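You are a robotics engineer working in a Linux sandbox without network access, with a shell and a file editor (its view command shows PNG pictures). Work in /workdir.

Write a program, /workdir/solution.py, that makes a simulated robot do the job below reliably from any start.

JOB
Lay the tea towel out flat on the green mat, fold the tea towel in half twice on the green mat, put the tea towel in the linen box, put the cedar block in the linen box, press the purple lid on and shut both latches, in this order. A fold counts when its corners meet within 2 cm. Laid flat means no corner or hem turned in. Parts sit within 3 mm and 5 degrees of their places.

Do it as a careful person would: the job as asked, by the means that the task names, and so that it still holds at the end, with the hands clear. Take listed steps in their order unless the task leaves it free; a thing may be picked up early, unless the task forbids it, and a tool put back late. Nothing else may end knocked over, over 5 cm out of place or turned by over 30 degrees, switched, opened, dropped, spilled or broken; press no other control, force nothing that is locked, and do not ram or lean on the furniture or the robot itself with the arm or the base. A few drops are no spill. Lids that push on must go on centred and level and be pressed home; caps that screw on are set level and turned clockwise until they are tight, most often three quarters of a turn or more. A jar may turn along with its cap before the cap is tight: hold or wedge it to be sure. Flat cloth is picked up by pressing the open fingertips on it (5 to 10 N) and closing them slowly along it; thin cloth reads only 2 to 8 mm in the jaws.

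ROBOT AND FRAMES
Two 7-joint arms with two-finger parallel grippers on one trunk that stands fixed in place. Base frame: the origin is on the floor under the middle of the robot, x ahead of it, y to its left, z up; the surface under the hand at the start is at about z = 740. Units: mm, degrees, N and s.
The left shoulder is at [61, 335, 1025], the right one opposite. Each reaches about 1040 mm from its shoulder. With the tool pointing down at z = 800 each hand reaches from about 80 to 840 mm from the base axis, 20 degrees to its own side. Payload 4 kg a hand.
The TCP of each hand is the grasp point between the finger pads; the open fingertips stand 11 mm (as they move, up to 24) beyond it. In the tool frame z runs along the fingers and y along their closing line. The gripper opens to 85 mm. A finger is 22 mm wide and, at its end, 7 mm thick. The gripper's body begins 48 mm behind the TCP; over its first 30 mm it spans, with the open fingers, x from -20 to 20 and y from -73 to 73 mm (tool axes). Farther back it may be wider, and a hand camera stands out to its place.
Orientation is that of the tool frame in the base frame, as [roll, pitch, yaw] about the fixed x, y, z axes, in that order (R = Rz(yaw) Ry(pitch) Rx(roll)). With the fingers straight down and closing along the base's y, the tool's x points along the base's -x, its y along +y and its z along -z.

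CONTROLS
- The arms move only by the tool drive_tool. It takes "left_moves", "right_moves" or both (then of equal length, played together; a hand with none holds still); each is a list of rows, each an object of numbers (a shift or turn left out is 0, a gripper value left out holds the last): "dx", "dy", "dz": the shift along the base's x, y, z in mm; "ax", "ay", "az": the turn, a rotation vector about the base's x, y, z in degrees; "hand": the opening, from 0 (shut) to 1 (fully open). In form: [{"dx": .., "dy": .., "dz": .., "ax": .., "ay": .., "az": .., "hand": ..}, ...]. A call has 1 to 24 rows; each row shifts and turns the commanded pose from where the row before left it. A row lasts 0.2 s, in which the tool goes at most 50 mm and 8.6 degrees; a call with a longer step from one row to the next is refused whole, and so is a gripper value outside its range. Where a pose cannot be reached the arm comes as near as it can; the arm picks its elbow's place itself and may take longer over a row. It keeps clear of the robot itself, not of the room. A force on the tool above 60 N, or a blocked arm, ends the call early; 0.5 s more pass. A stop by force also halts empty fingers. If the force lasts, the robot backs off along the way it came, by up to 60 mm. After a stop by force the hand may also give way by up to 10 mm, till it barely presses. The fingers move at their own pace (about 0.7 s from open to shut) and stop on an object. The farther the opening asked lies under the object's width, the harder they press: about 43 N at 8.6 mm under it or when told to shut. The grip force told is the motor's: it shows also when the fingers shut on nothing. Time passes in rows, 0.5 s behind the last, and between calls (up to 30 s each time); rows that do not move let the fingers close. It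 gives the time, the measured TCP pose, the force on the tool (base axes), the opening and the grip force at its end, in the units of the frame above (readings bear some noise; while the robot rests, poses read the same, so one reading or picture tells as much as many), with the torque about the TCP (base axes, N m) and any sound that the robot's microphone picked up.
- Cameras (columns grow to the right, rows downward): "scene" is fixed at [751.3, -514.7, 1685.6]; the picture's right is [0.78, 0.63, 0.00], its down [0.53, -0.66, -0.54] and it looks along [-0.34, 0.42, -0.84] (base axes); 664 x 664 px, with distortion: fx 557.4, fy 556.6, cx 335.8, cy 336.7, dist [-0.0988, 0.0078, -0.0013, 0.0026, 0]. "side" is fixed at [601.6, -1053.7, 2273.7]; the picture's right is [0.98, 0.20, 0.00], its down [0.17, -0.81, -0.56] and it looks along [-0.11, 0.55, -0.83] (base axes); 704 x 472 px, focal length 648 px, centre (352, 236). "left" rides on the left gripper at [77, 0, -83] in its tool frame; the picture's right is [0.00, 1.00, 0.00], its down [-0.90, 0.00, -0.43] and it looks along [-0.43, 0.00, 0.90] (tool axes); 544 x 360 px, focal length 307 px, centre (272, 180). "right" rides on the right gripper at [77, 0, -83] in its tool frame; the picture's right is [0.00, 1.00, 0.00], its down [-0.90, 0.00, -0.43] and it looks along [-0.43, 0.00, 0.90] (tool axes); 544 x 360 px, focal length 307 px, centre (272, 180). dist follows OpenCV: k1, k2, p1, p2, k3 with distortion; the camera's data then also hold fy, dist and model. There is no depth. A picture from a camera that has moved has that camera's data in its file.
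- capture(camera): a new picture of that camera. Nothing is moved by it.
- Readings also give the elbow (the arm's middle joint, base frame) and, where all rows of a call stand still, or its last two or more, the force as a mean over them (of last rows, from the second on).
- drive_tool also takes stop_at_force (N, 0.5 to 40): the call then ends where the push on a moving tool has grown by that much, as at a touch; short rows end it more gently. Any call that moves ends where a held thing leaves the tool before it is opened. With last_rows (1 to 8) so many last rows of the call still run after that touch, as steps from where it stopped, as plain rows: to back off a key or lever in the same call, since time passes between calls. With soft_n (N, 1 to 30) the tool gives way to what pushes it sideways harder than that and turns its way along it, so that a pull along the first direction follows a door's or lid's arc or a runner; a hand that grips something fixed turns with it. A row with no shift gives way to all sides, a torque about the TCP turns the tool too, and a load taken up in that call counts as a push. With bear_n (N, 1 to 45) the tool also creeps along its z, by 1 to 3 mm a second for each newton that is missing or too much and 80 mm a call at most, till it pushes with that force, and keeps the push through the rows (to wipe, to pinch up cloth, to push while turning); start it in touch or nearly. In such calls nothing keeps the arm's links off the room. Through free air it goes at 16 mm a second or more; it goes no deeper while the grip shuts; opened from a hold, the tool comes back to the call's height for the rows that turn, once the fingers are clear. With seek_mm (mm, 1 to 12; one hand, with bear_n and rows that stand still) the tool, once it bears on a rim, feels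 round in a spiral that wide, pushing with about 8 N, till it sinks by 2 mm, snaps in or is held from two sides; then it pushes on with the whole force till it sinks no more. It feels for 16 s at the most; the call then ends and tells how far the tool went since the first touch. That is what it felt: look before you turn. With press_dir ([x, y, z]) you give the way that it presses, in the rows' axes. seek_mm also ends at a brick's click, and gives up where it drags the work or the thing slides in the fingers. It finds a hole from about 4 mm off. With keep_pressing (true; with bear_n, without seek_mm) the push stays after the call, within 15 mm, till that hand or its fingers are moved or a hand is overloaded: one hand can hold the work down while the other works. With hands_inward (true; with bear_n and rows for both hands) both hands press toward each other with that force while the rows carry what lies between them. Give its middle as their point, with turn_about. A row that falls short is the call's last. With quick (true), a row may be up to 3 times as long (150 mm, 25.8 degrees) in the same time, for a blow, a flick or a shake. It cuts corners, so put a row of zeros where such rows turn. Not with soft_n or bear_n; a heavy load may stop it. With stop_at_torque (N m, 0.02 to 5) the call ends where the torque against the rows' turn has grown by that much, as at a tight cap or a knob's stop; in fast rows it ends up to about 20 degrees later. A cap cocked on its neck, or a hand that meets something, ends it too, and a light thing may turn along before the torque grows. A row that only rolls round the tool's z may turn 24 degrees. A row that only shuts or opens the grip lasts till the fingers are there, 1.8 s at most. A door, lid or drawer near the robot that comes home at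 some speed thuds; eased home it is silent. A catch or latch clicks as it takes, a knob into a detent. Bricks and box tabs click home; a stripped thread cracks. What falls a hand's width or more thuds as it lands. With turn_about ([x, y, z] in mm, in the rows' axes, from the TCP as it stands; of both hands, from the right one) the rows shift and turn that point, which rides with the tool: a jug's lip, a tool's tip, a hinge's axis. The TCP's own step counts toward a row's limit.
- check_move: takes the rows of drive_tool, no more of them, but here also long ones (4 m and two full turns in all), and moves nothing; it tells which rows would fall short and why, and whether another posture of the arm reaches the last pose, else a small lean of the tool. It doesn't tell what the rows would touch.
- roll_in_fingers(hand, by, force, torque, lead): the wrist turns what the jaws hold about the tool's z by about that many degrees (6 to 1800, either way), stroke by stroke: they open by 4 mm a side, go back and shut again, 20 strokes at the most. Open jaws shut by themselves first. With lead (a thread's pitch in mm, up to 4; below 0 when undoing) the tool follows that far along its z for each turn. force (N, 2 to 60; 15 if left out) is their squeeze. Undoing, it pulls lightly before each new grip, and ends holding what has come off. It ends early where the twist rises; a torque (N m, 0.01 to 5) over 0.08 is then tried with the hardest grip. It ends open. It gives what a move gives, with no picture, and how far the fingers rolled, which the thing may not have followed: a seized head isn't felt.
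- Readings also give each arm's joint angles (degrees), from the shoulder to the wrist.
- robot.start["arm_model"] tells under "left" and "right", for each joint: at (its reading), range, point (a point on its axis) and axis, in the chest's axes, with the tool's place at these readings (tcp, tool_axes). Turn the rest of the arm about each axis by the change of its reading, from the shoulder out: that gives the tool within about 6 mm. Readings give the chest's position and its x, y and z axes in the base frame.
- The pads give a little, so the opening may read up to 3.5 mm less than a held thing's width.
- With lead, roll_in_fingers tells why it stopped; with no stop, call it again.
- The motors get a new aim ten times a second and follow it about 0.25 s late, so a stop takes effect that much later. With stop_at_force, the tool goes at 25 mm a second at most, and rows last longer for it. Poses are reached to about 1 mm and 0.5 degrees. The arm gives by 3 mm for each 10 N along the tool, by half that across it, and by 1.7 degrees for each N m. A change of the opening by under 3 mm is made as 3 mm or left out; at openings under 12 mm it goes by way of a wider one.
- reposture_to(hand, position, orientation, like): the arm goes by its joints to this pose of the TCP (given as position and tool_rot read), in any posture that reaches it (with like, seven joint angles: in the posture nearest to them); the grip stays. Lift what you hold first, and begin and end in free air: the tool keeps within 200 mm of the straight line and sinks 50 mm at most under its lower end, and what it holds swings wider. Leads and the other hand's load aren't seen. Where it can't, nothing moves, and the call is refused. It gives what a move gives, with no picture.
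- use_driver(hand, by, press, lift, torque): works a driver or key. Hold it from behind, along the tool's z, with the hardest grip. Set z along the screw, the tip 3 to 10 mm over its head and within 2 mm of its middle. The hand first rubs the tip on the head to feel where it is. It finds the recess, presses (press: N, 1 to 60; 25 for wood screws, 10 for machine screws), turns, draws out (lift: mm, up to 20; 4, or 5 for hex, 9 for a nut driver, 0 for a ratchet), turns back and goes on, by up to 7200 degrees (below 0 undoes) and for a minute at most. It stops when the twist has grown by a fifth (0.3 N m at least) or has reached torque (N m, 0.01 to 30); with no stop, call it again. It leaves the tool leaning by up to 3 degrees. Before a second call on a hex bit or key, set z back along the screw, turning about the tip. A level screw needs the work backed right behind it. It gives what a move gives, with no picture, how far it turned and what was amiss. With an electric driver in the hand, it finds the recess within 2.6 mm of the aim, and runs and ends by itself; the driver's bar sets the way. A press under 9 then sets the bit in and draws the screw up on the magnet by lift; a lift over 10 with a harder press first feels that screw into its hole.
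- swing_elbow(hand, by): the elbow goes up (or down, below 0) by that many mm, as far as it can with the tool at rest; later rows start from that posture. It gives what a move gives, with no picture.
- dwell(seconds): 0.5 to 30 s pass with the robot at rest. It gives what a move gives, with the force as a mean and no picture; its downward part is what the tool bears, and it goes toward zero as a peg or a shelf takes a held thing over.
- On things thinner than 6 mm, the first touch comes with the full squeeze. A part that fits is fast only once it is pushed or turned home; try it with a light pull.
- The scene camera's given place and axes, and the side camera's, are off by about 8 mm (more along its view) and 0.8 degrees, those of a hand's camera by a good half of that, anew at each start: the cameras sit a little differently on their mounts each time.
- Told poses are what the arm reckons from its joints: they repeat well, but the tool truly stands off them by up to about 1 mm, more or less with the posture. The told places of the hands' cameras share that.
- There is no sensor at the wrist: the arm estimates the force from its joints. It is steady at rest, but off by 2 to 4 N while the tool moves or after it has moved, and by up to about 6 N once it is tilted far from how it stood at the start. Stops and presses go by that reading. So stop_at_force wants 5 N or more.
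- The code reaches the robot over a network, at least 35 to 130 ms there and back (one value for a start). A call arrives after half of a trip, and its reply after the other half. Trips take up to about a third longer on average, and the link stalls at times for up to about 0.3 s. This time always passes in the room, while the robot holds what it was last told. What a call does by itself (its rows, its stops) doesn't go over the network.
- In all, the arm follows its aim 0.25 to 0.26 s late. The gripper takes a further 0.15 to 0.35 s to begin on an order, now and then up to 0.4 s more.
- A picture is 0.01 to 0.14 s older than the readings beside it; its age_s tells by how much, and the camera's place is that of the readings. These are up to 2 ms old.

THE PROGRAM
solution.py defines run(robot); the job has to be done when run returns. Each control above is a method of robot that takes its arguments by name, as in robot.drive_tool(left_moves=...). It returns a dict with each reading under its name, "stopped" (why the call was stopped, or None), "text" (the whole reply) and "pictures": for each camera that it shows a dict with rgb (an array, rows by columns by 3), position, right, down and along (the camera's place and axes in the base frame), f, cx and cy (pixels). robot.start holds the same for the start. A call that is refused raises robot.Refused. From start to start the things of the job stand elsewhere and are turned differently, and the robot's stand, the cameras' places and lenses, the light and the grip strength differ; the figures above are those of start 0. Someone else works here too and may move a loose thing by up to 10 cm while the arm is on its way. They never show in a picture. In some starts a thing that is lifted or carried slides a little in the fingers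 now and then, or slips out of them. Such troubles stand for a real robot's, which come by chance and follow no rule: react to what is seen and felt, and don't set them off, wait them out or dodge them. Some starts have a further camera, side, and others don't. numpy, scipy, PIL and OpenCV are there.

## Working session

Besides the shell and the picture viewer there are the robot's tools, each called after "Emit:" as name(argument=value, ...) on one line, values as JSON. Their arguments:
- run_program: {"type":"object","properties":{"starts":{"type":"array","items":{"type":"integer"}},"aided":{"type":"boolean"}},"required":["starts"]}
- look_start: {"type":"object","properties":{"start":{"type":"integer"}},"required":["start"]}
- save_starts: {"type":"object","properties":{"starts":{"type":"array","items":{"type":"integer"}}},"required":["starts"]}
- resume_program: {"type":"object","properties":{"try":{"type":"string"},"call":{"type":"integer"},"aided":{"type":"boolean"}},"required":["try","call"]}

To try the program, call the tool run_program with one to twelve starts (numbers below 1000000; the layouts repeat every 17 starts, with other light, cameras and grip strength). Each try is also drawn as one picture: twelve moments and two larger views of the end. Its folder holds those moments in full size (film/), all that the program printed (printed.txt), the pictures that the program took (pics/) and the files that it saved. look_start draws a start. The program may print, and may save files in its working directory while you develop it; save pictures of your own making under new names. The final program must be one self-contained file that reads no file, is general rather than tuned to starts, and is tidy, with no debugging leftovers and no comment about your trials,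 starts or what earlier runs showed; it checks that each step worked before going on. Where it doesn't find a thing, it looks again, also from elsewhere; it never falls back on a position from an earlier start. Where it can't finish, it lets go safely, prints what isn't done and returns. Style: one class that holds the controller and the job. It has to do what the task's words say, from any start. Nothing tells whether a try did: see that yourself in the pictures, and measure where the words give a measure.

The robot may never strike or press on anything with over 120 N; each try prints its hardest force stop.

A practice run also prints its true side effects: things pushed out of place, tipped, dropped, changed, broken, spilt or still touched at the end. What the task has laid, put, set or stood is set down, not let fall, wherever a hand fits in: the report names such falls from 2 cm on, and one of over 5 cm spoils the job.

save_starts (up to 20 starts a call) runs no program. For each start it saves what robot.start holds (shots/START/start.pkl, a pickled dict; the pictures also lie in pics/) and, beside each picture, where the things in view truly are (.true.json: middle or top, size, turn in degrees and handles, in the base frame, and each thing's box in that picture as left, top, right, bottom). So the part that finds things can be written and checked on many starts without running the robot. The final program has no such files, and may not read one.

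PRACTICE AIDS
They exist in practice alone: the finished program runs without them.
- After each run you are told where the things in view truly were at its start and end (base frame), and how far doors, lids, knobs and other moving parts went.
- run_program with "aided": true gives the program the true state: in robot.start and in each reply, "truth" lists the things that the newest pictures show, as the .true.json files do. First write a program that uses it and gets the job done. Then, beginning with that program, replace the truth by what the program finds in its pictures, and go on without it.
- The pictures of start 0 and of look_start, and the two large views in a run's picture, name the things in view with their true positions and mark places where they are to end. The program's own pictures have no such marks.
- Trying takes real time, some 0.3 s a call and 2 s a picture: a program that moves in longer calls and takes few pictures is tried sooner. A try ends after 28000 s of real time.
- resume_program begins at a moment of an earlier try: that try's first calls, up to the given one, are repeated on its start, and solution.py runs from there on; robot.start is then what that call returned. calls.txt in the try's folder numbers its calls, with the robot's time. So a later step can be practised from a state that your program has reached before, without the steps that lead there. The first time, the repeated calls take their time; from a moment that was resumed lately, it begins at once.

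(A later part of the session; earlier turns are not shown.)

View /workdir/v/sc0.png

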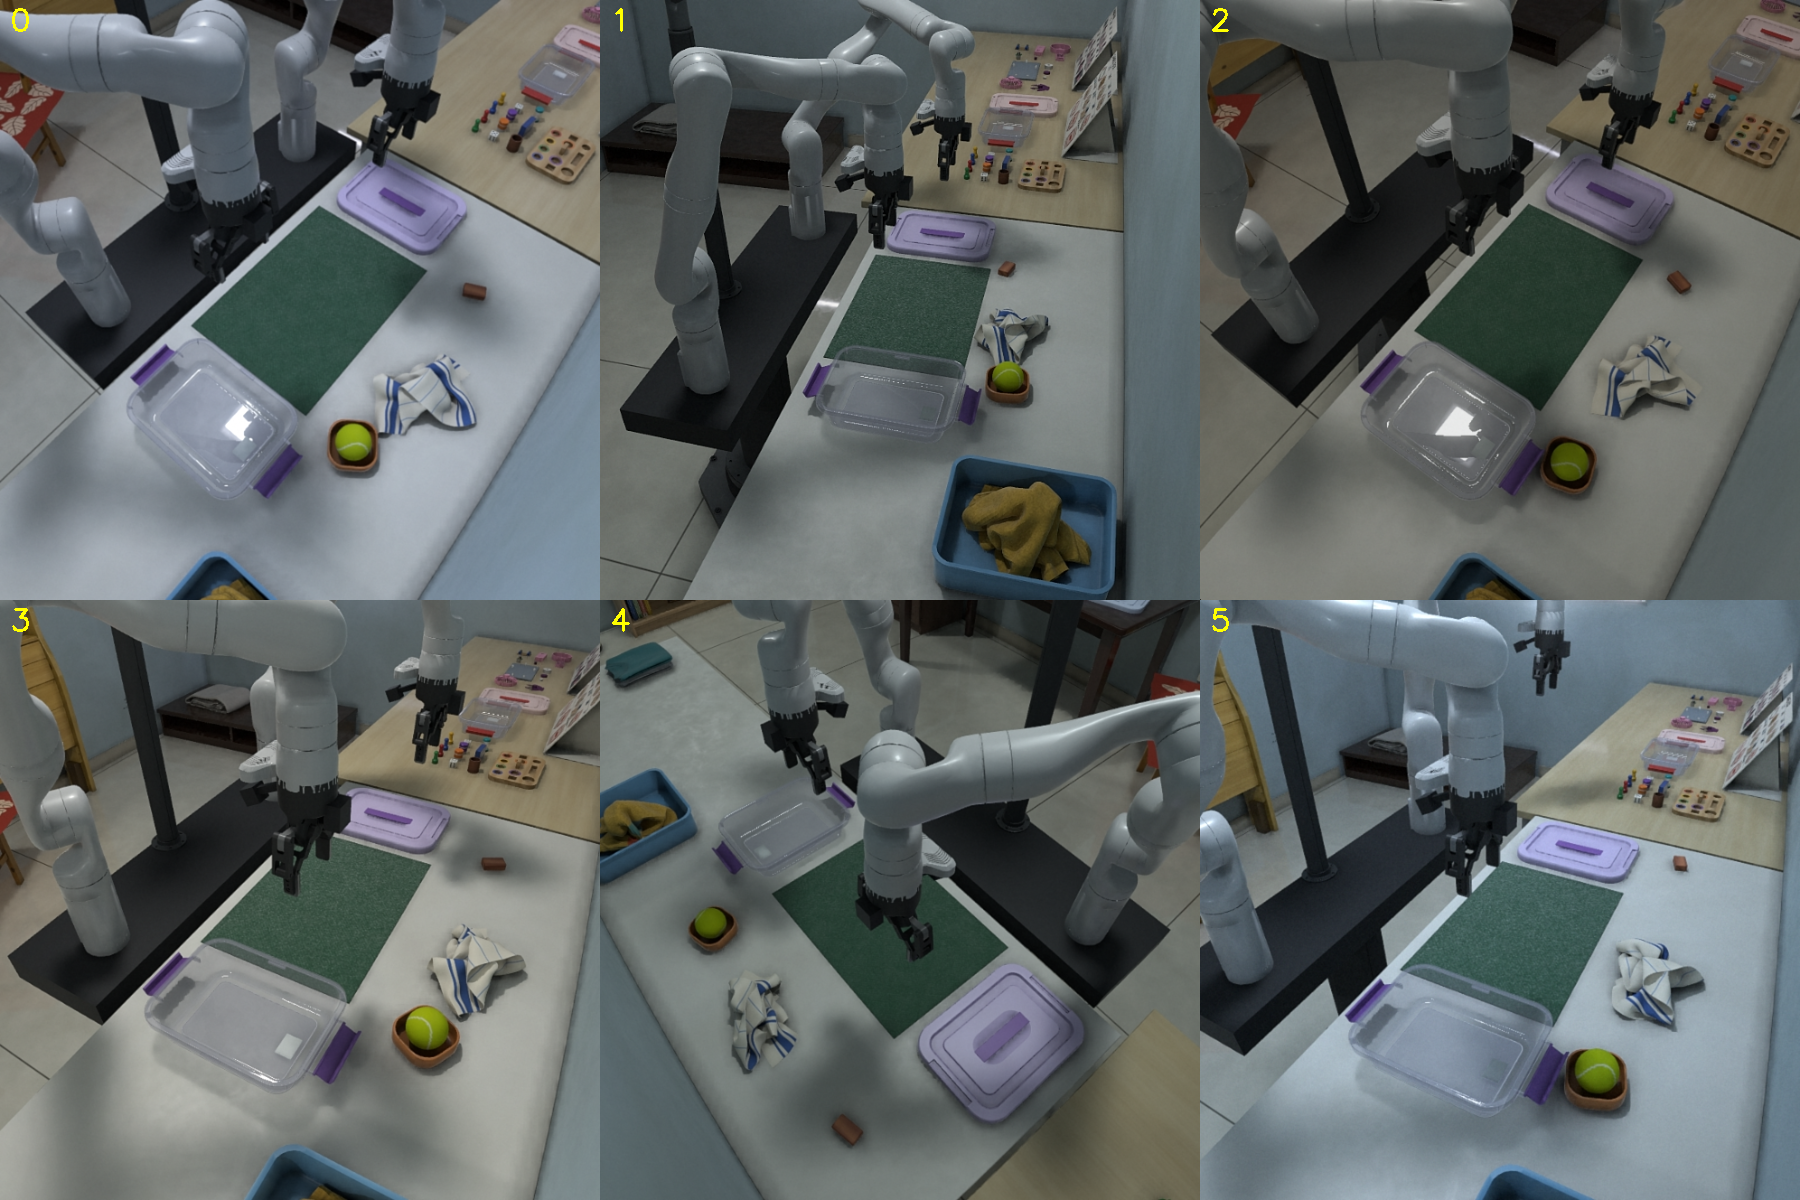

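View /workdir/v/sc1.png

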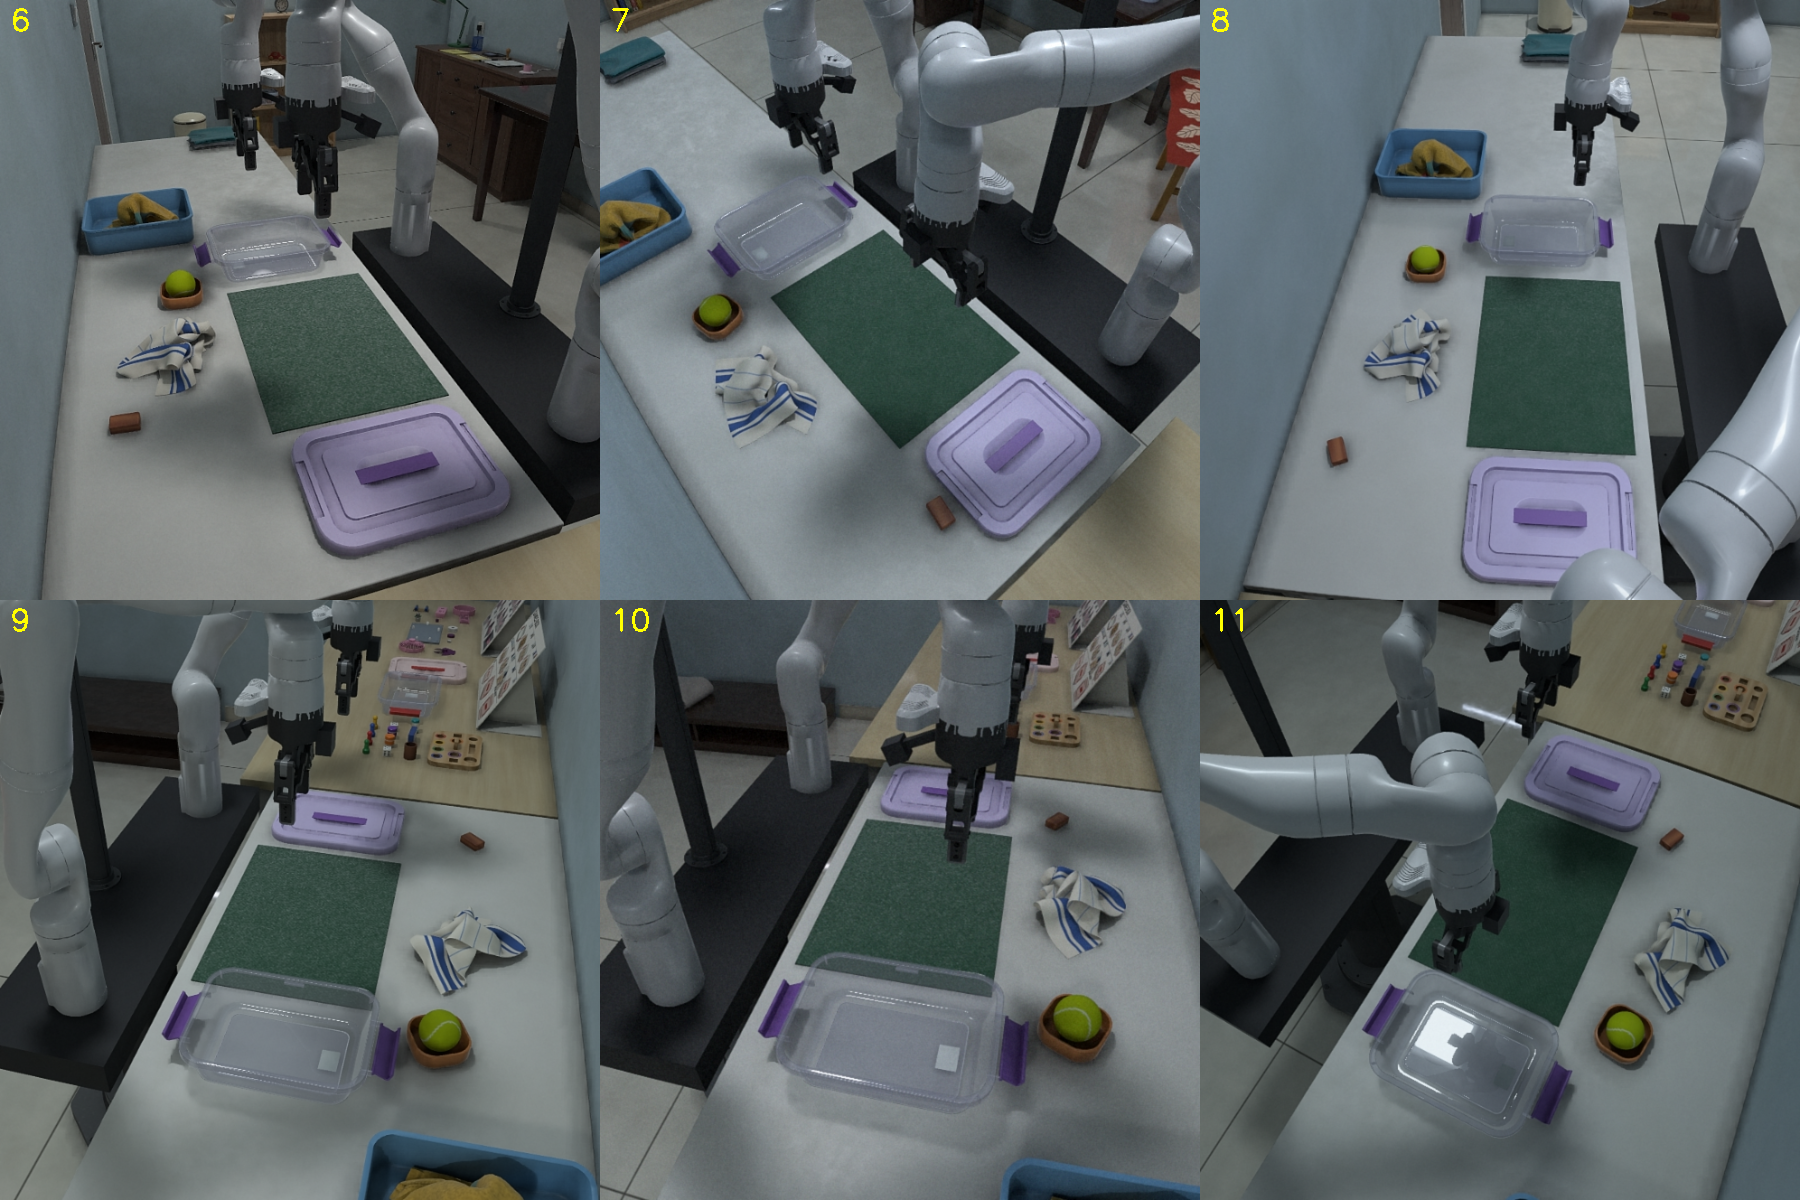

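```bash
cd /workdir; cat > vis.py <<'E'
import numpy as np, cv2, json, pickle
def project(p, P):
    P=np.atleast_2d(np.asarray(P,float))-np.asarray(p['position'])
    z=P@np.asarray(p['along']); x=P@np.asarray(p['right'])/z; y=P@np.asarray(p['down'])/z
    if p.get('dist') is not None:
        k1,k2,p1,p2,k3=p['dist']; r2=x*x+y*y; f=1+k1*r2+k2*r2*r2+k3*r2**3
        x,y=x*f+2*p1*x*y+p2*(r2+2*x*x), y*f+p1*(r2+2*y*y)+2*p2*x*y
    return np.stack([p['cx']+p['f']*x, p['cy']+p.get('fy',p['f'])*y],1)
def ortho(p, x0,x1,y0,y1,z,s=1.0):
    # rows: x decreasing downward (robot at bottom), cols: y decreasing rightward
    xs=np.arange(x1,x0,-1/s); ys=np.arange(y1,y0,-1/s)
    X,Y=np.meshgrid(xs,ys,indexing='ij')
    uv=project(p,np.stack([X.ravel(),Y.ravel(),np.full(X.size,z)],1)).astype(np.float32)-0.5
    return cv2.remap(p['rgb'],uv[:,0].reshape(X.shape),uv[:,1].reshape(X.shape),cv2.INTER_CUBIC)
def load(path):
    p=json.load(open(path[:-4]+'.json')); p['rgb']=cv2.imread(path)[:,:,::-1].copy(); return p
def sheet(ims,n):
    h=max(i.shape[0] for i in ims); w=max(i.shape[1] for i in ims)
    ims=[np.pad(i,((0,h-i.shape[0]),(0,w-i.shape[1]),(0,0))) for i in ims]
    while len(ims)%n: ims.append(ims[0]*0)
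    return np.vstack([np.hstack(ims[k:k+n]) for k in range(0,len(ims),n)])
def save(name,im): cv2.imwrite(name,np.ascontiguousarray(im[:,:,::-1]))
E
python3 -c "
from vis import *
ims=[]
for s in range(17):
    d=pickle.load(open(f'shots/{s}/start.pkl','rb'))
    t=[t for t in json.load(open(f'shots/{s}/pics/000_scene.true.json'))['things'] if t['name']=='tea towel'][0]
    c=t['centre']
    im=ortho(d['pictures']['scene'],c[0]-150,c[0]+150,c[1]-150,c[1]+150,741,1.1)
    im=np.clip(im*1.3,0,255).astype(np.uint8)
    for i,k in enumerate(t['own_corners']):
        q=(int((c[1]+150-k[1])*1.1),int((c[0]+150-k[0])*1.1))
        cv2.circle(im,q,4,(255,0,0),1); cv2.putText(im,str(i),q,0,.5,(255,0,0),1)
    cv2.putText(im,str(s),(5,20),0,.7,(255,255,0),2)
    ims.append(im)
save('v/t.png',sheet(ims,6))
"
```

```text
(no output)
```

View /workdir/v/t.png

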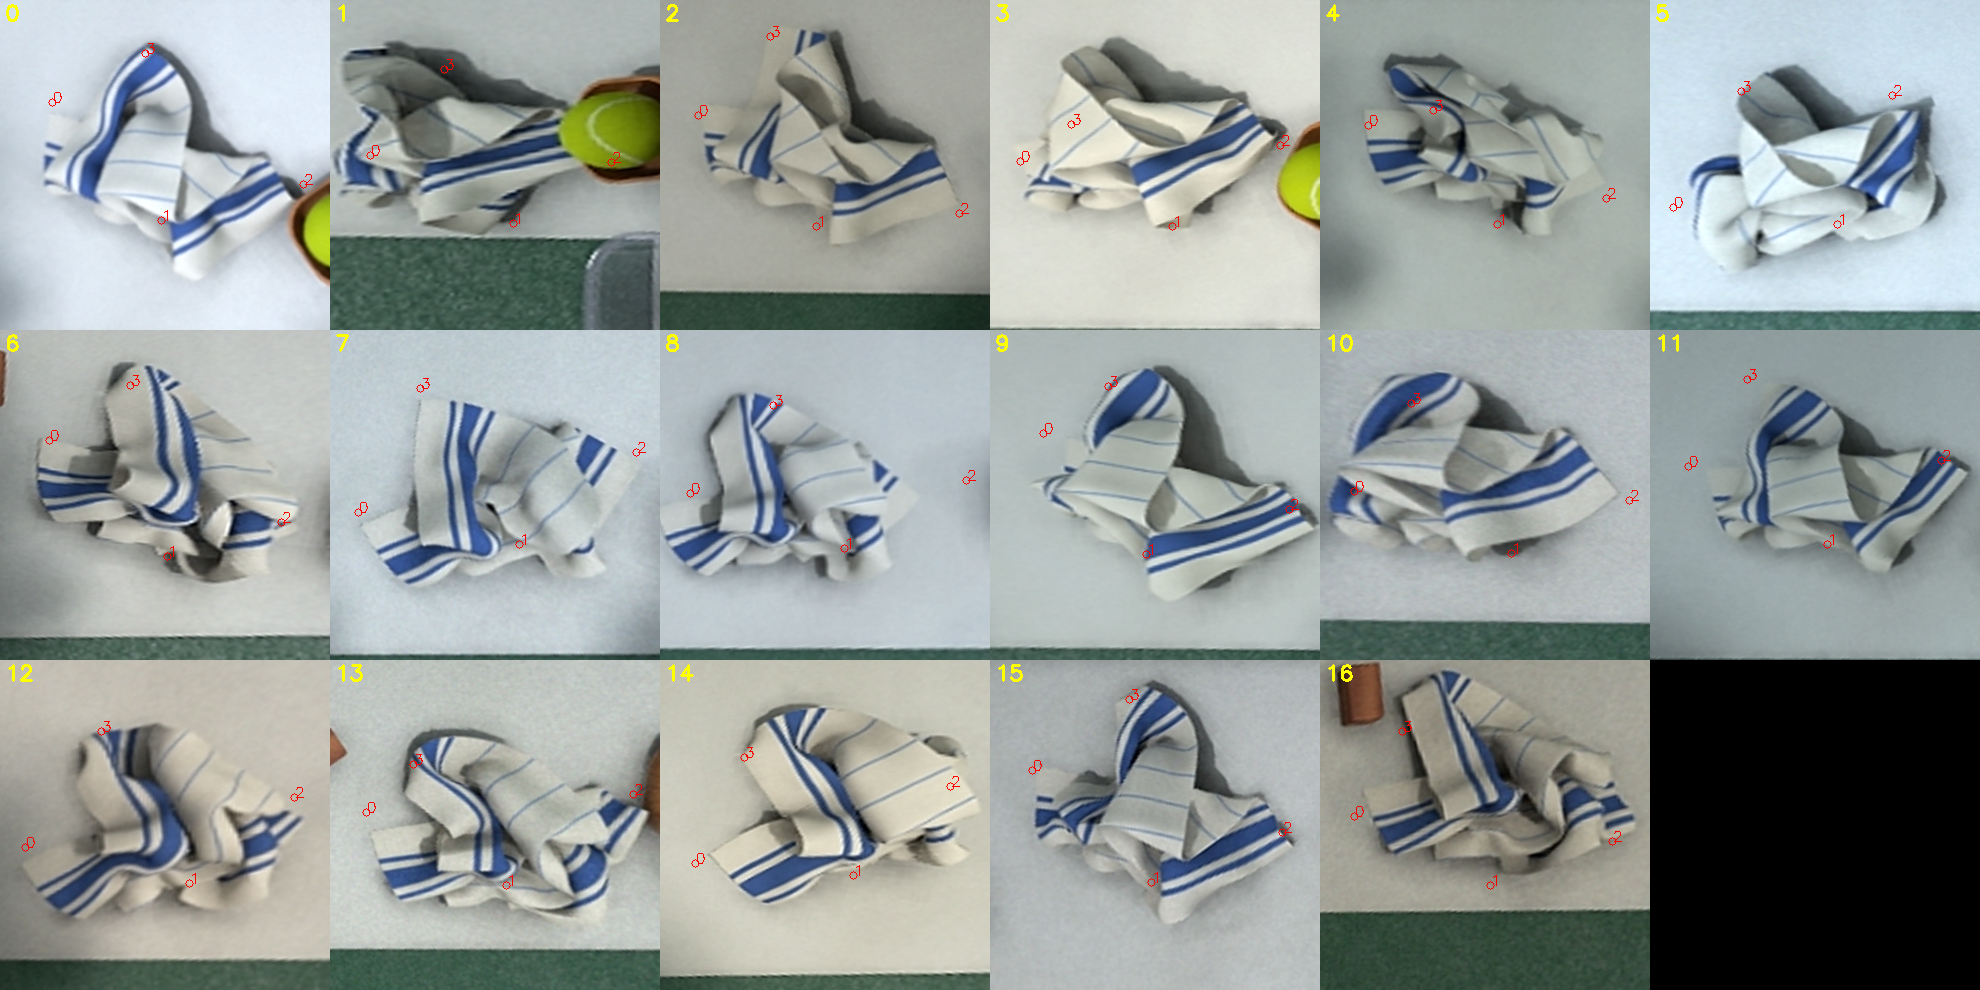

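```bash
cd /workdir; mkdir -p dev; cat > dev/base.py <<'E'
import math, time, pickle, os
import numpy as np
import cv2
from scipy.spatial.transform import Rotation as Rot

def down(yaw=0.0, lean=0.0, side=0.0):
    """tool down; yaw about z; lean>0 points the fingers toward the yawed +x; side>0 toward yawed +y"""
    R0 = np.diag([-1.0, 1.0, -1.0])
    return (Rot.from_euler('z', yaw, degrees=True) * Rot.from_euler('x', side, degrees=True) * Rot.from_euler('y', -lean, degrees=True)).as_matrix() @ R0

class Base:
    def __init__(s, robot):
        s.r = robot
        s.last = robot.start
        s.truth = {}
        s.cmd = {}
        s.note(robot.start)
        for h in ('left', 'right'):
            s.cmd[h] = (s.pos(h), s.rot(h))
        s.n = 0
    def note(s, rep):
        if 'left_position' in rep: s.last = rep
        for t in rep.get('truth', None) or []:
            s.truth[t['name'] + ('_top' if 'top' in t else '')] = t
        return rep
    def pos(s, h): return np.array(s.last[h + '_position'], float)
    def rot(s, h): return Rot.from_euler('xyz', s.last[h + '_tool_rot'], degrees=True).as_matrix()
    def st(s, h, tag=''):
        L = s.last
        print(f"{tag} t={L['time_s']} {h} p={L[h+'_position']} r={L[h+'_tool_rot']} F={L[h+'_ft_force']} w={L[h+'_gripper_width']} g={L[h+'_gripper_force']} j={L[h+'_joint angles']} stop={L['stopped']}")
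    def go(s, left=None, right=None, step=45.0, turn=8.0, pad=0, **kw):
        """left/right: list of waypoints (pos, R, hand)"""
        tg = {h: (w if isinstance(w, list) else [w]) for h, w in (('left', left), ('right', right)) if w is not None}
        rows = {h: [] for h in tg}
        cur = {h: s.cmd[h] for h in tg}
        for i in range(max(len(w) for w in tg.values())):
            seg = {}
            n = 1
            for h, w in tg.items():
                p, R, g = (tuple(w[min(i, len(w) - 1)]) + (None, None))[:3]
                p = cur[h][0] if p is None else np.array(p, float)
                R = cur[h][1] if R is None else R
                d = p - cur[h][0]
                a = Rot.from_matrix(R @ cur[h][1].T).as_rotvec(degrees=True)
                n = max(n, math.ceil(np.linalg.norm(d) / step), math.ceil(np.linalg.norm(a) / turn))
                seg[h] = (d, a, g)
                cur[h] = (p, R)
            for h, (d, a, g) in seg.items():
                row = dict(zip(('dx', 'dy', 'dz', 'ax', 'ay', 'az'), [float(v) / n for v in (*d, *a)]))
                if g is not None: row['hand'] = float(g)
                rows[h] += [dict(row) for _ in range(n)]
        for h in rows: rows[h] += [{} for _ in range(pad)]
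        N = len(next(iter(rows.values())))
        for k in range(0, N, 24):
            rep = s.note(s.r.drive_tool(**{h + '_moves': rows[h][k:k + 24] for h in rows}, **kw))
            if rep['stopped']:
                print('STOP', rep['stopped'])
                break
        for h in tg:
            if rep['stopped'] or kw.get('bear_n') or kw.get('soft_n') or np.linalg.norm(cur[h][0] - s.pos(h)) > 8:
                if not rep['stopped'] and not kw: print('SHORT', h, cur[h][0], s.pos(h))
                s.cmd[h] = (s.pos(h), s.rot(h))
            else:
                s.cmd[h] = cur[h]
        return rep
    def mv(s, h, p=None, R=None, g=None, **kw):
        return s.go(**{h: (p, R, g)}, **kw)
    def by(s, h, d, g=None, **kw):
        return s.mv(h, s.cmd[h][0] + np.array(d, float), None, g, **kw)
    def cap(s, c):
        rep = s.note(s.r.capture(camera=c))
        return rep['pictures'][c]
    def towel(s, tag=''):
        t = s.truth.get('tea towel')
        print(tag, 'towel', {k: v for k, v in t.items() if k not in ('name', 'box')})
E
cat > dev/e1.py <<'E'
def run(robot):
    s = Base(robot)
    print(os.getcwd(), os.listdir('.'), os.path.exists('/workdir/dev'))
    print([m for m in dir(robot) if not m.startswith('_')])
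    t0=time.time()
    T = s.truth
    c = np.array(T['tea towel']['centre'])
    box = np.array(T['linen box']['centre']); lid = np.array(T['linen box lid']['centre'])
    rep = s.go(left=(lid+[-30,0,260], down(0,-25)), right=(box+[-30,0,260], down(0,-25)))
    print(rep['text']); print(list(rep), list(rep['pictures']), time.time()-t0)
    s.cap('left'); s.cap('right')
    s.go(left=(lid+[-100,-150,60], down(45,0)), right=(box+[120,0,120], down(0,0)))
    s.st('left'); s.st('right')
    s.cap('left'); s.cap('right')
    s.go(left=([450,300,1000], down(0,0)), right=([c[0]-10,c[1],900], down(0,-20)))
    rep=robot.capture(camera='right'); print(rep['text'], list(rep))
    print(time.time()-t0)
    s.mv('right',[c[0],c[1],850],down(0))
    s.mv('right',[c[0],c[1],730],stop_at_force=8); s.st('right','touch')
    s.cap('right')
    s.mv('right',g=0); s.st('right','shut')
    s.by('right',[0,0,150]); s.st('right','up')
    s.mv('right',[500,-50,1150]); s.st('right','up')
    s.mv('left',[500,350,1000],down(-90,45))
    s.st('left')
    s.cap('left'); s.cap('scene'); s.towel()
    print(time.time()-t0)
E
cat dev/base.py dev/e1.py > solution.py
```

```text
(no output)
```

Emit:
run_program(starts=[0], aided=true)

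```text
start 0: the program ran to its end; ended at 24 s after 17 calls; force stops 0; side effects: tea towel is still touched; picture: runs/002_start0/film.png
truly, at the start (base frame, mm): tea towel middle [700.0, -63.0, 762.0], its own corners [[757.0, 39.0, 742.0], [650.0, -60.0, 741.0], [682.0, -189.0, 742.0], [801.0, -45.0, 741.0]], 24% lying open; green mat top [390.0, -20.0, 743.0], turned -90.0 degrees; linen box top [425.0, -368.0, 744.0], turned -180.0 degrees; cedar block middle [664.0, 218.0, 749.0], turned -156.0 degrees; linen box lid middle [390.0, 338.0, 749.0], turned -180.0 degrees; linen box middle [425.0, -368.0, 775.0], turned -180.0 degrees; linen box right latch middle [262.0, -368.0, 784.0], turned to 118.0 degrees (shut 0.0, open 120.0); linen box left latch middle [589.0, -368.0, 784.0], turned to 118.0 degrees (shut 0.0, open 120.0); tennis ball middle [656.0, -239.0, 778.0], turned 125.0 degrees; ball dish middle [656.0, -239.0, 755.0], turned -55.0 degrees
truly, at the end (base frame, mm): tea towel middle [496.0, -51.0, 1123.0], its own corners [[549.0, -35.0, 1045.0], [452.0, -30.0, 1111.0], [469.0, -94.0, 1043.0], [563.0, -38.0, 1058.0]], 12% lying open; green mat top [390.0, -20.0, 743.0], turned -90.0 degrees; linen box top [425.0, -368.0, 744.0], turned -180.0 degrees; cedar block middle [664.0, 218.0, 749.0], turned -156.0 degrees; linen box lid middle [390.0, 338.0, 749.0], turned -180.0 degrees; tennis ball middle [656.0, -239.0, 778.0], turned 125.0 degrees
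truly, parts that move: linen box right latch turns from 0 (shut) to 120 (open) degrees: 118 at the start, 118 to 118 on the way, 118 at the end; linen box left latch turns from 0 (shut) to 120 (open) degrees: 118 at the start, 118 to 118 on the way, 118 at the end
ool_rot', 'left_ft_force', 'left_torque', 'left_gripper_width', 'left_gripper_force', 'left_joint angles', 'left_elbow', 'right_position', 'right_tool_rot', 'right_ft_force', 'right_torque', 'right_gripper_width', 'right_gripper_force', 'right_joint angles', 'right_elbow', "left joints allow a turn about the tool's z of", "right joints allow a turn about the tool's z of", 'chest position', 'chest axes', 'truth', 'pictures'] [] 2.7023301124572754
 t=4.0 left p=[290.6, 188.4, 809.2] r=[179.8, -0.2, -135.0] F=[-0.5, -0.2, 1.0] w=85.3 g=0.1 j=[32.2, 22.6, 1.4, 136.9, -1.9, 20.8, 105.8] stop=None
 t=4.0 right p=[544.5, -367.1, 895.0] r=[179.9, -0.3, -180.0] F=[-1.1, 1.6, 1.2] w=85.3 g=0.1 j=[-37.7, 47.3, -60.3, 89.8, 42.9, 69.0, 149.2] stop=None
SHORT left [ 450.  300. 1000.] [430.5 286.8 976.1]
SHORT right [690. -63. 900.] [ 659.4 -124.5  898.6]
taken ['stopped', 'text', 'taken', 'truth', 'pictures']
13.524333000183105
STOP stopped in row 3 (right hand): the force on the tool changed by as much as was asked; the commanded pose now lies on the row's line, as far along as the tool got
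touch t=13.1 right p=[701.1, -63.1, 757.3] r=[179.8, 0.0, -179.9] F=[-1.2, 0.2, 2.3] w=85.3 g=0.9 j=[11.2, 76.2, -46.7, 37.3, 46.2, 77.5, 142.1] stop=stopped in row 3 (right hand): the force on the tool changed by as much as was asked; the commanded pose now lies on the row's line, as far along as the tool got
SHORT right [701.1 -63.1 757.3] [703.3 -61.2 771.7]
shut t=16.7 right p=[703.3, -61.2, 771.7] r=[179.2, 0.5, 179.8] F=[-0.9, 2.2, 18.1] w=11.7 g=39.3 j=[11.2, 75.2, -46.9, 36.9, 45.7, 78.1, 142.1] stop=None
SHORT right [703.3 -61.2 921.7] [700.  -63.8 906.9]
up t=18.1 right p=[700.0, -63.8, 906.9] r=[179.8, -0.1, 179.8] F=[-0.3, 1.4, 0.4] w=9.9 g=31.0 j=[15.3, 68.3, -46.5, 23.1, 42.3, 95.0, 147.9] stop=None
up t=20.2 right p=[499.8, -50.3, 1149.5] r=[-179.9, 0.1, -179.8] F=[-0.1, 1.2, 0.8] w=9.9 g=31.4 j=[12.9, 38.0, -54.1, 44.7, 31.8, 107.9, 130.6] stop=None
SHORT left [ 500.  350. 1000.] [479.  332.1 992.6]
 t=23.9 left p=[479.0, 332.1, 992.6] r=[-170.7, 33.1, 121.9] F=[-1.2, -0.9, 1.7] w=85.3 g=0.0 j=[-42.6, 97.8, -150.7, 101.8, 74.0, 117.4, 175.3] stop=None
 towel {'centre': [496.0, -51.0, 1123.0], 'corners': [[433.0, -38.0, 1119.0], [439.0, -104.0, 1117.0], [569.0, -82.0, 1116.0], [560.0, -12.0, 1066.0]], 'top_z': 1194.0, 'own_corners': [[550.0, -35.0, 1045.0], [452.0, -30.0, 1111.0], [469.0, -94.0, 1043.0], [563.0, -38.0, 1058.0]], 'lies_open': 0.12}
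108.14307236671448
```

```bash
cd /workdir; ls -R runs/002_start0; head -c 2500 runs/002_start0/printed.txt; cat runs/002_start0/calls.txt | cut -c1-200
```

```text
runs/002_start0:
calls.txt
film
film.png
pics
printed.txt
solution.py

runs/002_start0/film:
00_0s.png
01_7s.png
02_7s.png
03_13s.png
04_13s.png
05_18s.png
06_18s.png
07_24s.png
08_24s.png
09_24s.png
10_24s.png
11_24s.png

runs/002_start0/pics:
000_left.json
000_left.png
000_right.json
000_right.png
000_scene.json
000_scene.png
000_side.json
000_side.png
002_left.json
002_left.png
003_right.json
003_right.png
005_left.json
005_left.png
006_right.json
006_right.png
009_right.json
009_right.png
013_right.json
013_right.png
020_left.json
020_left.png
021_scene.json
021_scene.png
/workdir/runs/002_start0 ['.link', 'solution.py', 'printed.txt', 'pics'] True
['Refused', 'start']
time_s: 1.9
left_position: [359.9, 338.2, 1008.4]
left_tool_rot: [-179.9, -24.8, -179.9]
left_ft_force: [-1.5, 1.3, 1.8]
left_torque: [-0.18, -0.35, 0.07]
left_gripper_width: 85.3
left_gripper_force: 0.1
left_joint angles: [-19.1, 22.2, -25.0, 93.9, 6.4, 90.7, 172.3]
left_elbow: [205.9, 387.0, 1414.9]
right_position: [394.3, -367.7, 1035.1]
right_tool_rot: [179.8, -25.1, -179.8]
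right_ft_force: [0.1, 0.9, 0.2]
right_torque: [-0.15, 0.0, 0.07]
right_gripper_width: 85.3
right_gripper_force: 0.0
right_joint angles: [-41.3, 38.2, -66.0, 82.7, 24.1, 104.0, 154.5]
right_elbow: [245.9, -506.1, 1358.9]
left joints allow a turn about the tool's z of: [60.0, -360.0]
right joints allow a turn about the tool's z of: [360.0, -40.0]
chest position: [-0.0, -0.0, 1024.8]
chest axes: [[1.0, 0.0, 0.0], [0.0, 1.0, 0.0], [0.0, 0.0, 1.0]]
['stopped', 'text', 'time_s', 'left_position', 'left_tool_rot', 'left_ft_force', 'left_torque', 'left_gripper_width', 'left_gripper_force', 'left_joint angles', 'left_elbow', 'right_position', 'right_tool_rot', 'right_ft_force', 'right_torque', 'right_gripper_width', 'right_gripper_force', 'right_joint angles', 'right_elbow', "left joints allow a turn about the tool's z of", "right joints allow a turn about the tool's z of", 'chest position', 'chest axes', 'truth', 'pictures'] [] 2.7023301124572754
 t=4.0 left p=[290.6, 188.4, 809.2] r=[179.8, -0.2, -135.0] F=[-0.5, -0.2, 1.0] w=85.3 g=0.1 j=[32.2, 22.6, 1.4, 136.9, -1.9, 20.8, 105.8] stop=None
 t=4.0 right p=[544.5, -367.1, 895.0] r=[179.9, -0.3, -180.0] F=[-1.1, 1.6, 1.2] w=85.3 g=0.1 j=[-37.7, 47.3, -60.3, 89.8, 42.9, 69.0, 149.2] stop=None
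SHORT left [ 450.  300. 1000.] [430.5 286.8 976.1]
SHORT right [690. -63. 900.] [ 659.4 -124.5  898.6]
taken ['stopped', 'text', 'taken', 'truth', 'pictures']
13.524333000183105
STOP stopped in row 3 (right hand): the force on the tool changed by as much as was asked; the commanded pose now lies on the row's line, as far along as the tool got
touch t=13.1 right p=[701.1, -63.1, 757.3] r=[179.8, 0.0, -179.9] F=[-1.2, 0.2, 2.3] w=85.3 g=0.9 j=[11.2, 76.2, -46.7, 37.3, 46.2, 77.5, 142.1] stop=stopped in row 3 (right hand): the force on the tool changed by as much as was asked; the commanded pose now lies on the row's line, as far along as the tool got
SHORT right [701.1 -63.1 757.3] [703.3 -61.2 771.7]
shut t=16.7 right p=[703.3, -61.2, 771.7] r=[179.2, 0.5, 1 1.9 s drive_tool
2 2.0 s capture
3 2.0 s capture
4 4.0 s drive_tool
5 4.1 s capture
6 4.2 s capture
7 6.8 s drive_tool
8 6.8 s capture
9 8.2 s drive_tool
10 13.1 s drive_tool
11 13.1 s capture
12 16.7 s drive_tool
13 18.1 s drive_tool
14 20.2 s drive_tool
15 23.9 s drive_tool
16 23.9 s capture
17 24.0 s capture
```

View /workdir/runs/002_start0/film.png

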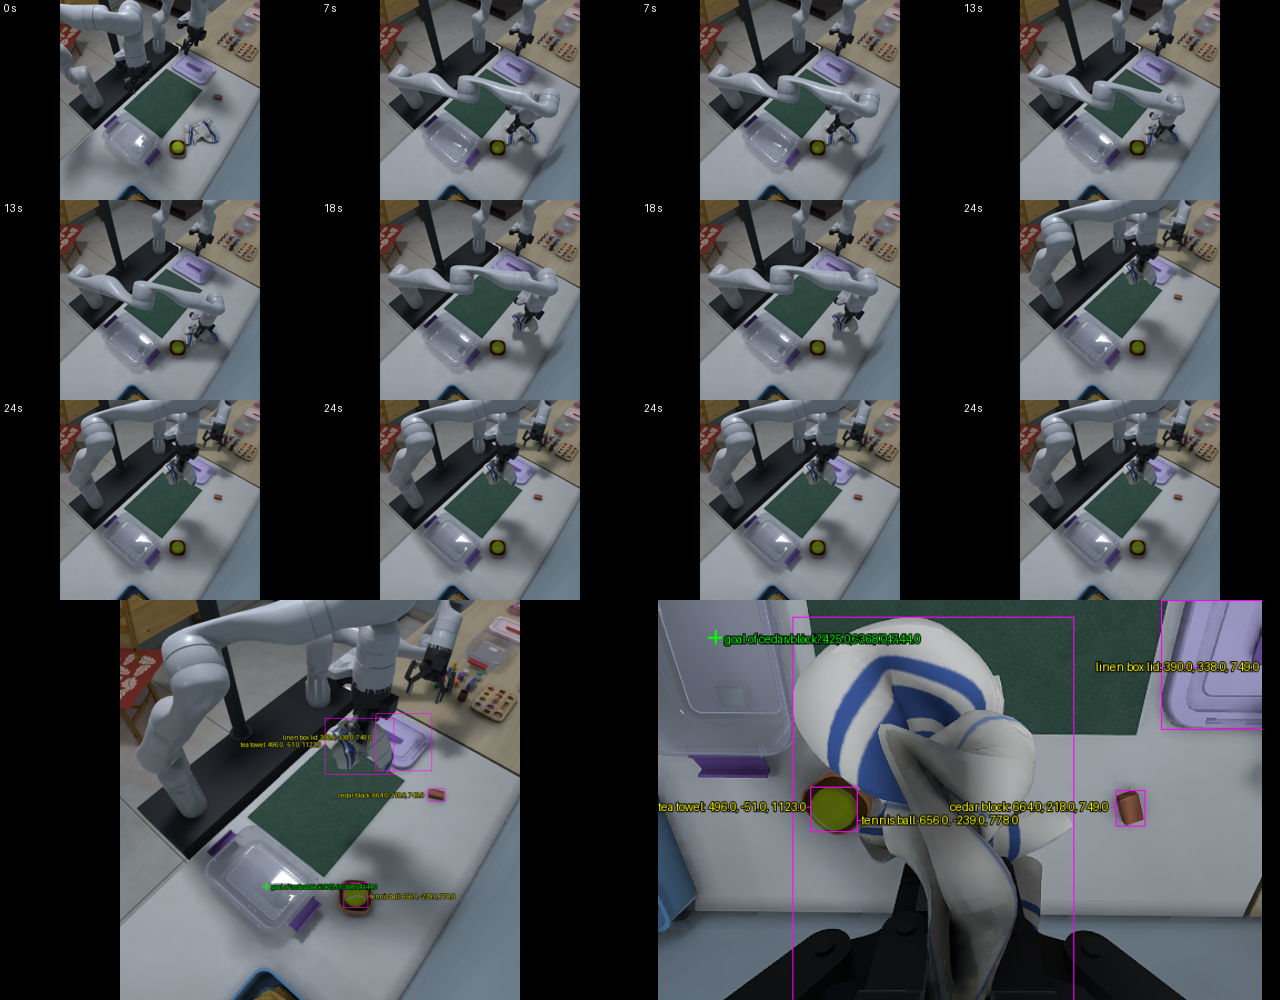

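```bash
cd /workdir; python3 -c "
from vis import *
import glob
fs=['002_left','003_right','005_left','006_right','009_right','013_right']
ims=[cv2.resize(load('runs/002_start0/pics/'+f+'.png')['rgb'],None,fx=1.5,fy=1.5,interpolation=cv2.INTER_CUBIC) for f in fs]
save('v/a.png',sheet(ims,2))
"
```

```text
(no output)
```

View /workdir/v/a.png

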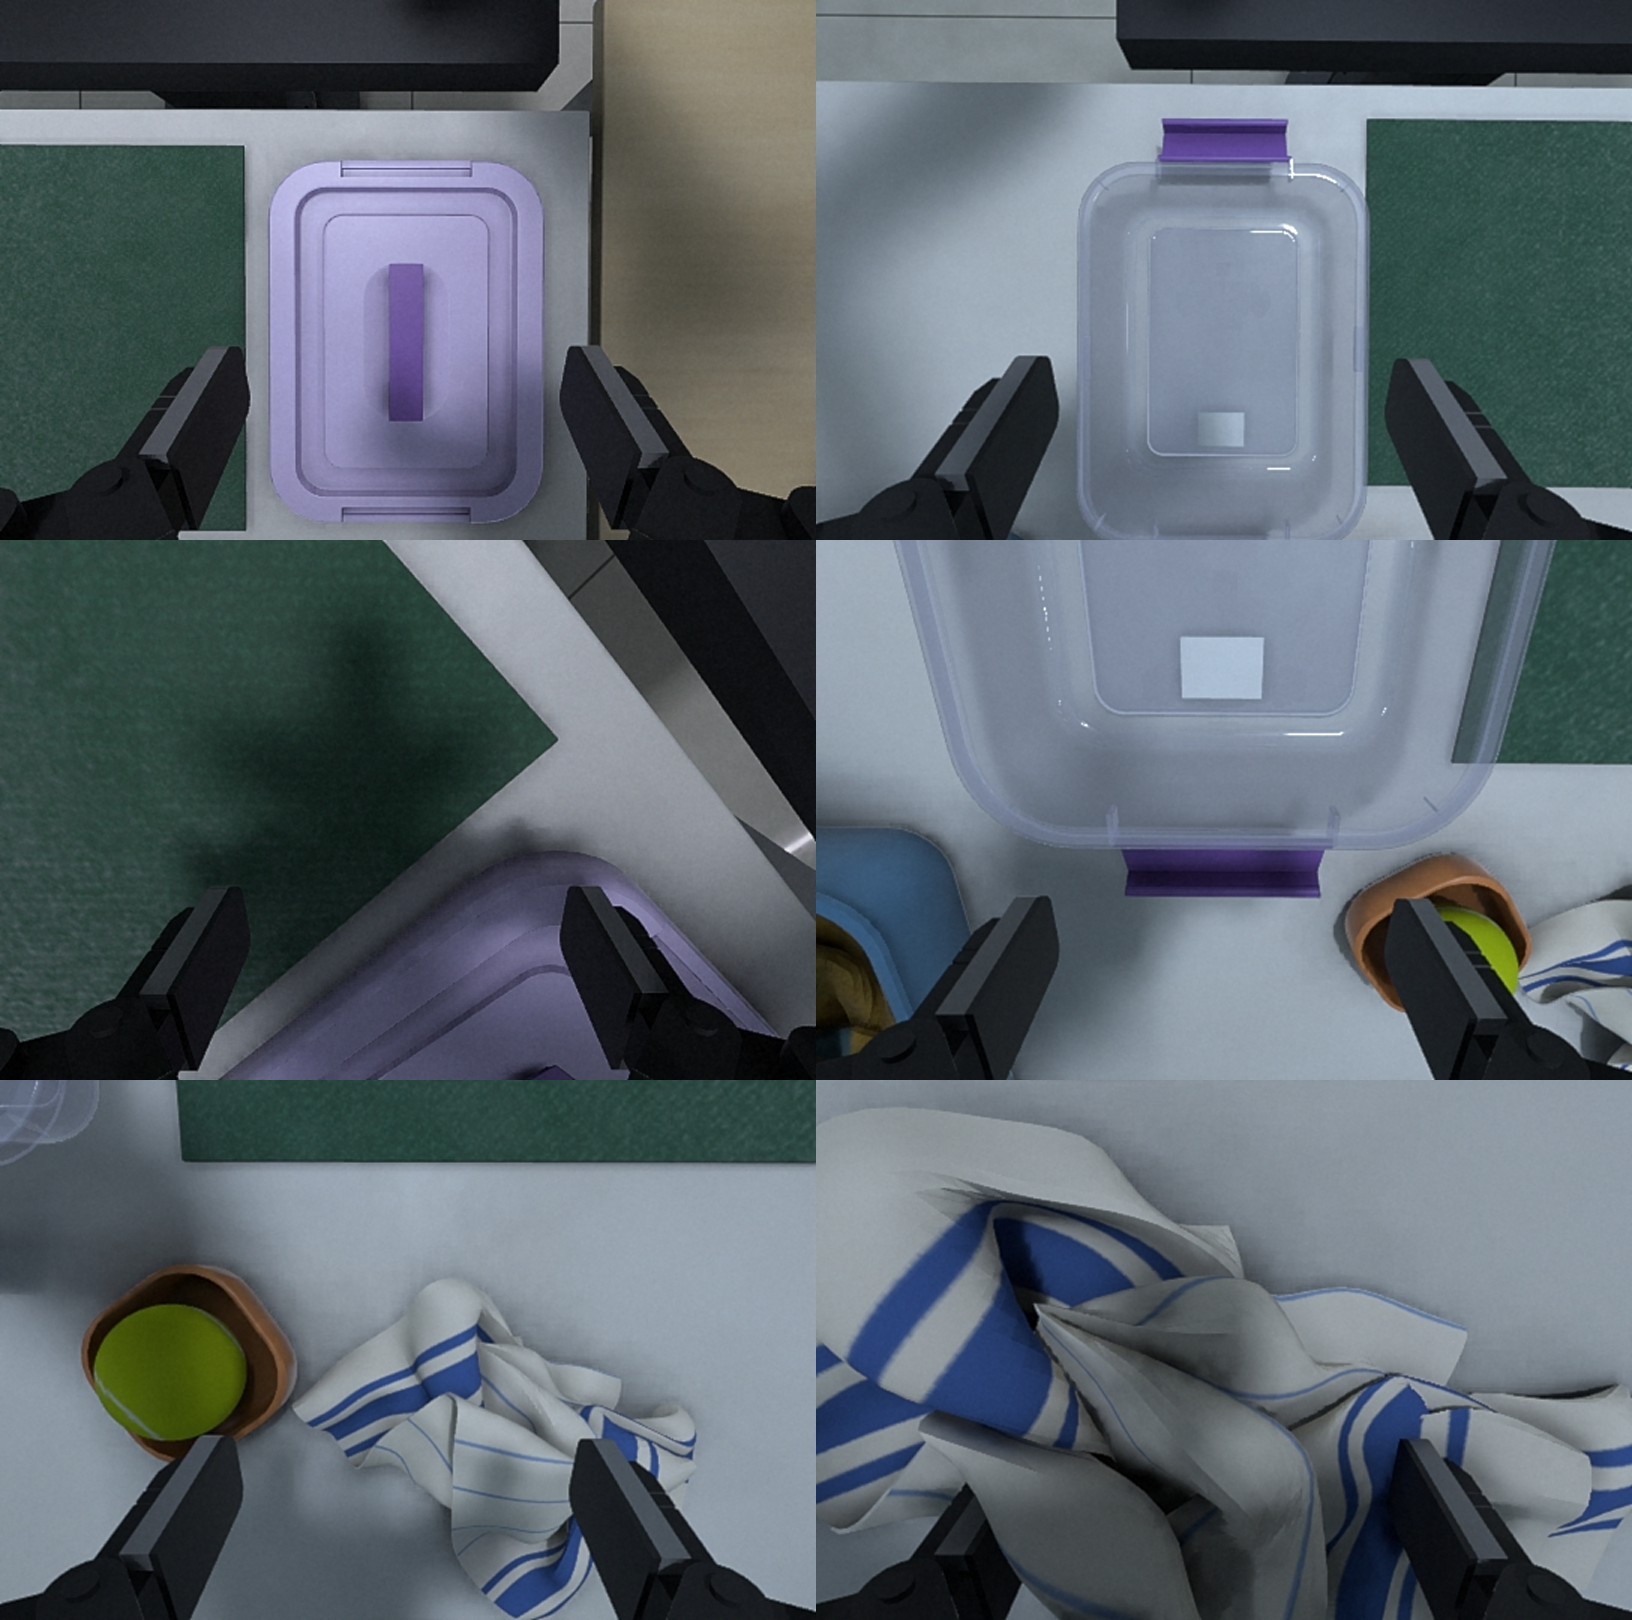

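```bash
cd /workdir; which gcc g++ cc clang; python3 -c "import numba" ; python3 -c "import mujoco"; python3 -c "import torch"; python3 -c "import sklearn"; python3 -c "import skimage";python3 -c "import matplotlib"; python3 --version
cat >> dev/base.py <<'E'
    def pinch(s, h, p, yaw, z, w=50, force=7, lean=0, n=8):
        R = down(yaw, lean)
        s.mv(h, [p[0], p[1], z + 100], R, w / 85)
        s.mv(h, [p[0], p[1], z + 32], R)
        s.mv(h, [p[0], p[1], z], R, stop_at_force=5); s.st(h, 'touch')
        rows = [{}, {}] + [{'hand': float(v)} for v in np.linspace(w / 85, 0, n + 1)[1:]] + [{}]
        s.note(s.r.drive_tool(**{h + '_moves': rows}, bear_n=force)); s.st(h, 'pinched')
        s.cmd[h] = (s.pos(h), R)
E
cat > dev/e2.py <<'E'
def run(robot):
    s = Base(robot)
    t0=time.time(); print('wall', t0)
    T = s.truth
    tw=T['tea towel']; c = np.array(tw['centre']); C=np.array(tw['own_corners'])
    k=C[0]; u=(c-k)[:2]; u/=np.linalg.norm(u)
    var={700:0,727:1,682:2,658:3}[int(c[0])]
    ang=math.degrees(math.atan2(u[1],u[0]))
    yaw=(ang+(90 if var%2==0 else 0)+20)%180-20
    print('var',var,'yaw',yaw)
    p=k[:2]+u*(25 if var<2 else 32)
    s.go(left=([p[0],p[1],900],down(yaw),.6),right=([450,-400,1050],down(0)))
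    s.cap('left')
    s.pinch('left',p,yaw,742, w=50 if var<2 else 40)
    print(time.time()-t0)
    s.cap('left')
    s.by('left',[-20,0,120]); s.st('left')
    s.go(left=([480,60,1290],down(0)),right=([480,-420,1020],down(90,0)@np.eye(3) if 0 else down(0,0,55)))
    s.st('left'); s.st('right')
    print(time.time()-t0)
    s.cap('scene'); s.towel(); s.cap('right')
    print(time.time()-t0, 'wall', time.time())
E
cat dev/base.py dev/e2.py > solution.py
```

```text
Python 3.13.15
which: no gcc in (/usr/local/sbin:/usr/local/bin:/usr/sbin:/usr/bin:/sbin:/bin)
which: no g++ in (/usr/local/sbin:/usr/local/bin:/usr/sbin:/usr/bin:/sbin:/bin)
which: no cc in (/usr/local/sbin:/usr/local/bin:/usr/sbin:/usr/bin:/sbin:/bin)
which: no clang in (/usr/local/sbin:/usr/local/bin:/usr/sbin:/usr/bin:/sbin:/bin)
Traceback (most recent call last):
  File "<string>", line 1, in <module>
    import numba
ModuleNotFoundError: No module named 'numba'
Traceback (most recent call last):
  File "<string>", line 1, in <module>
    import torch
ModuleNotFoundError: No module named 'torch'
Traceback (most recent call last):
  File "<string>", line 1, in <module>
    import sklearn
ModuleNotFoundError: No module named 'sklearn'
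Traceback (most recent call last):
  File "<string>", line 1, in <module>
    import skimage
ModuleNotFoundError: No module named 'skimage'
Traceback (most recent call last):
  File "<string>", line 1, in <module>
    import matplotlib
ModuleNotFoundError: No module named 'matplotlib'
```

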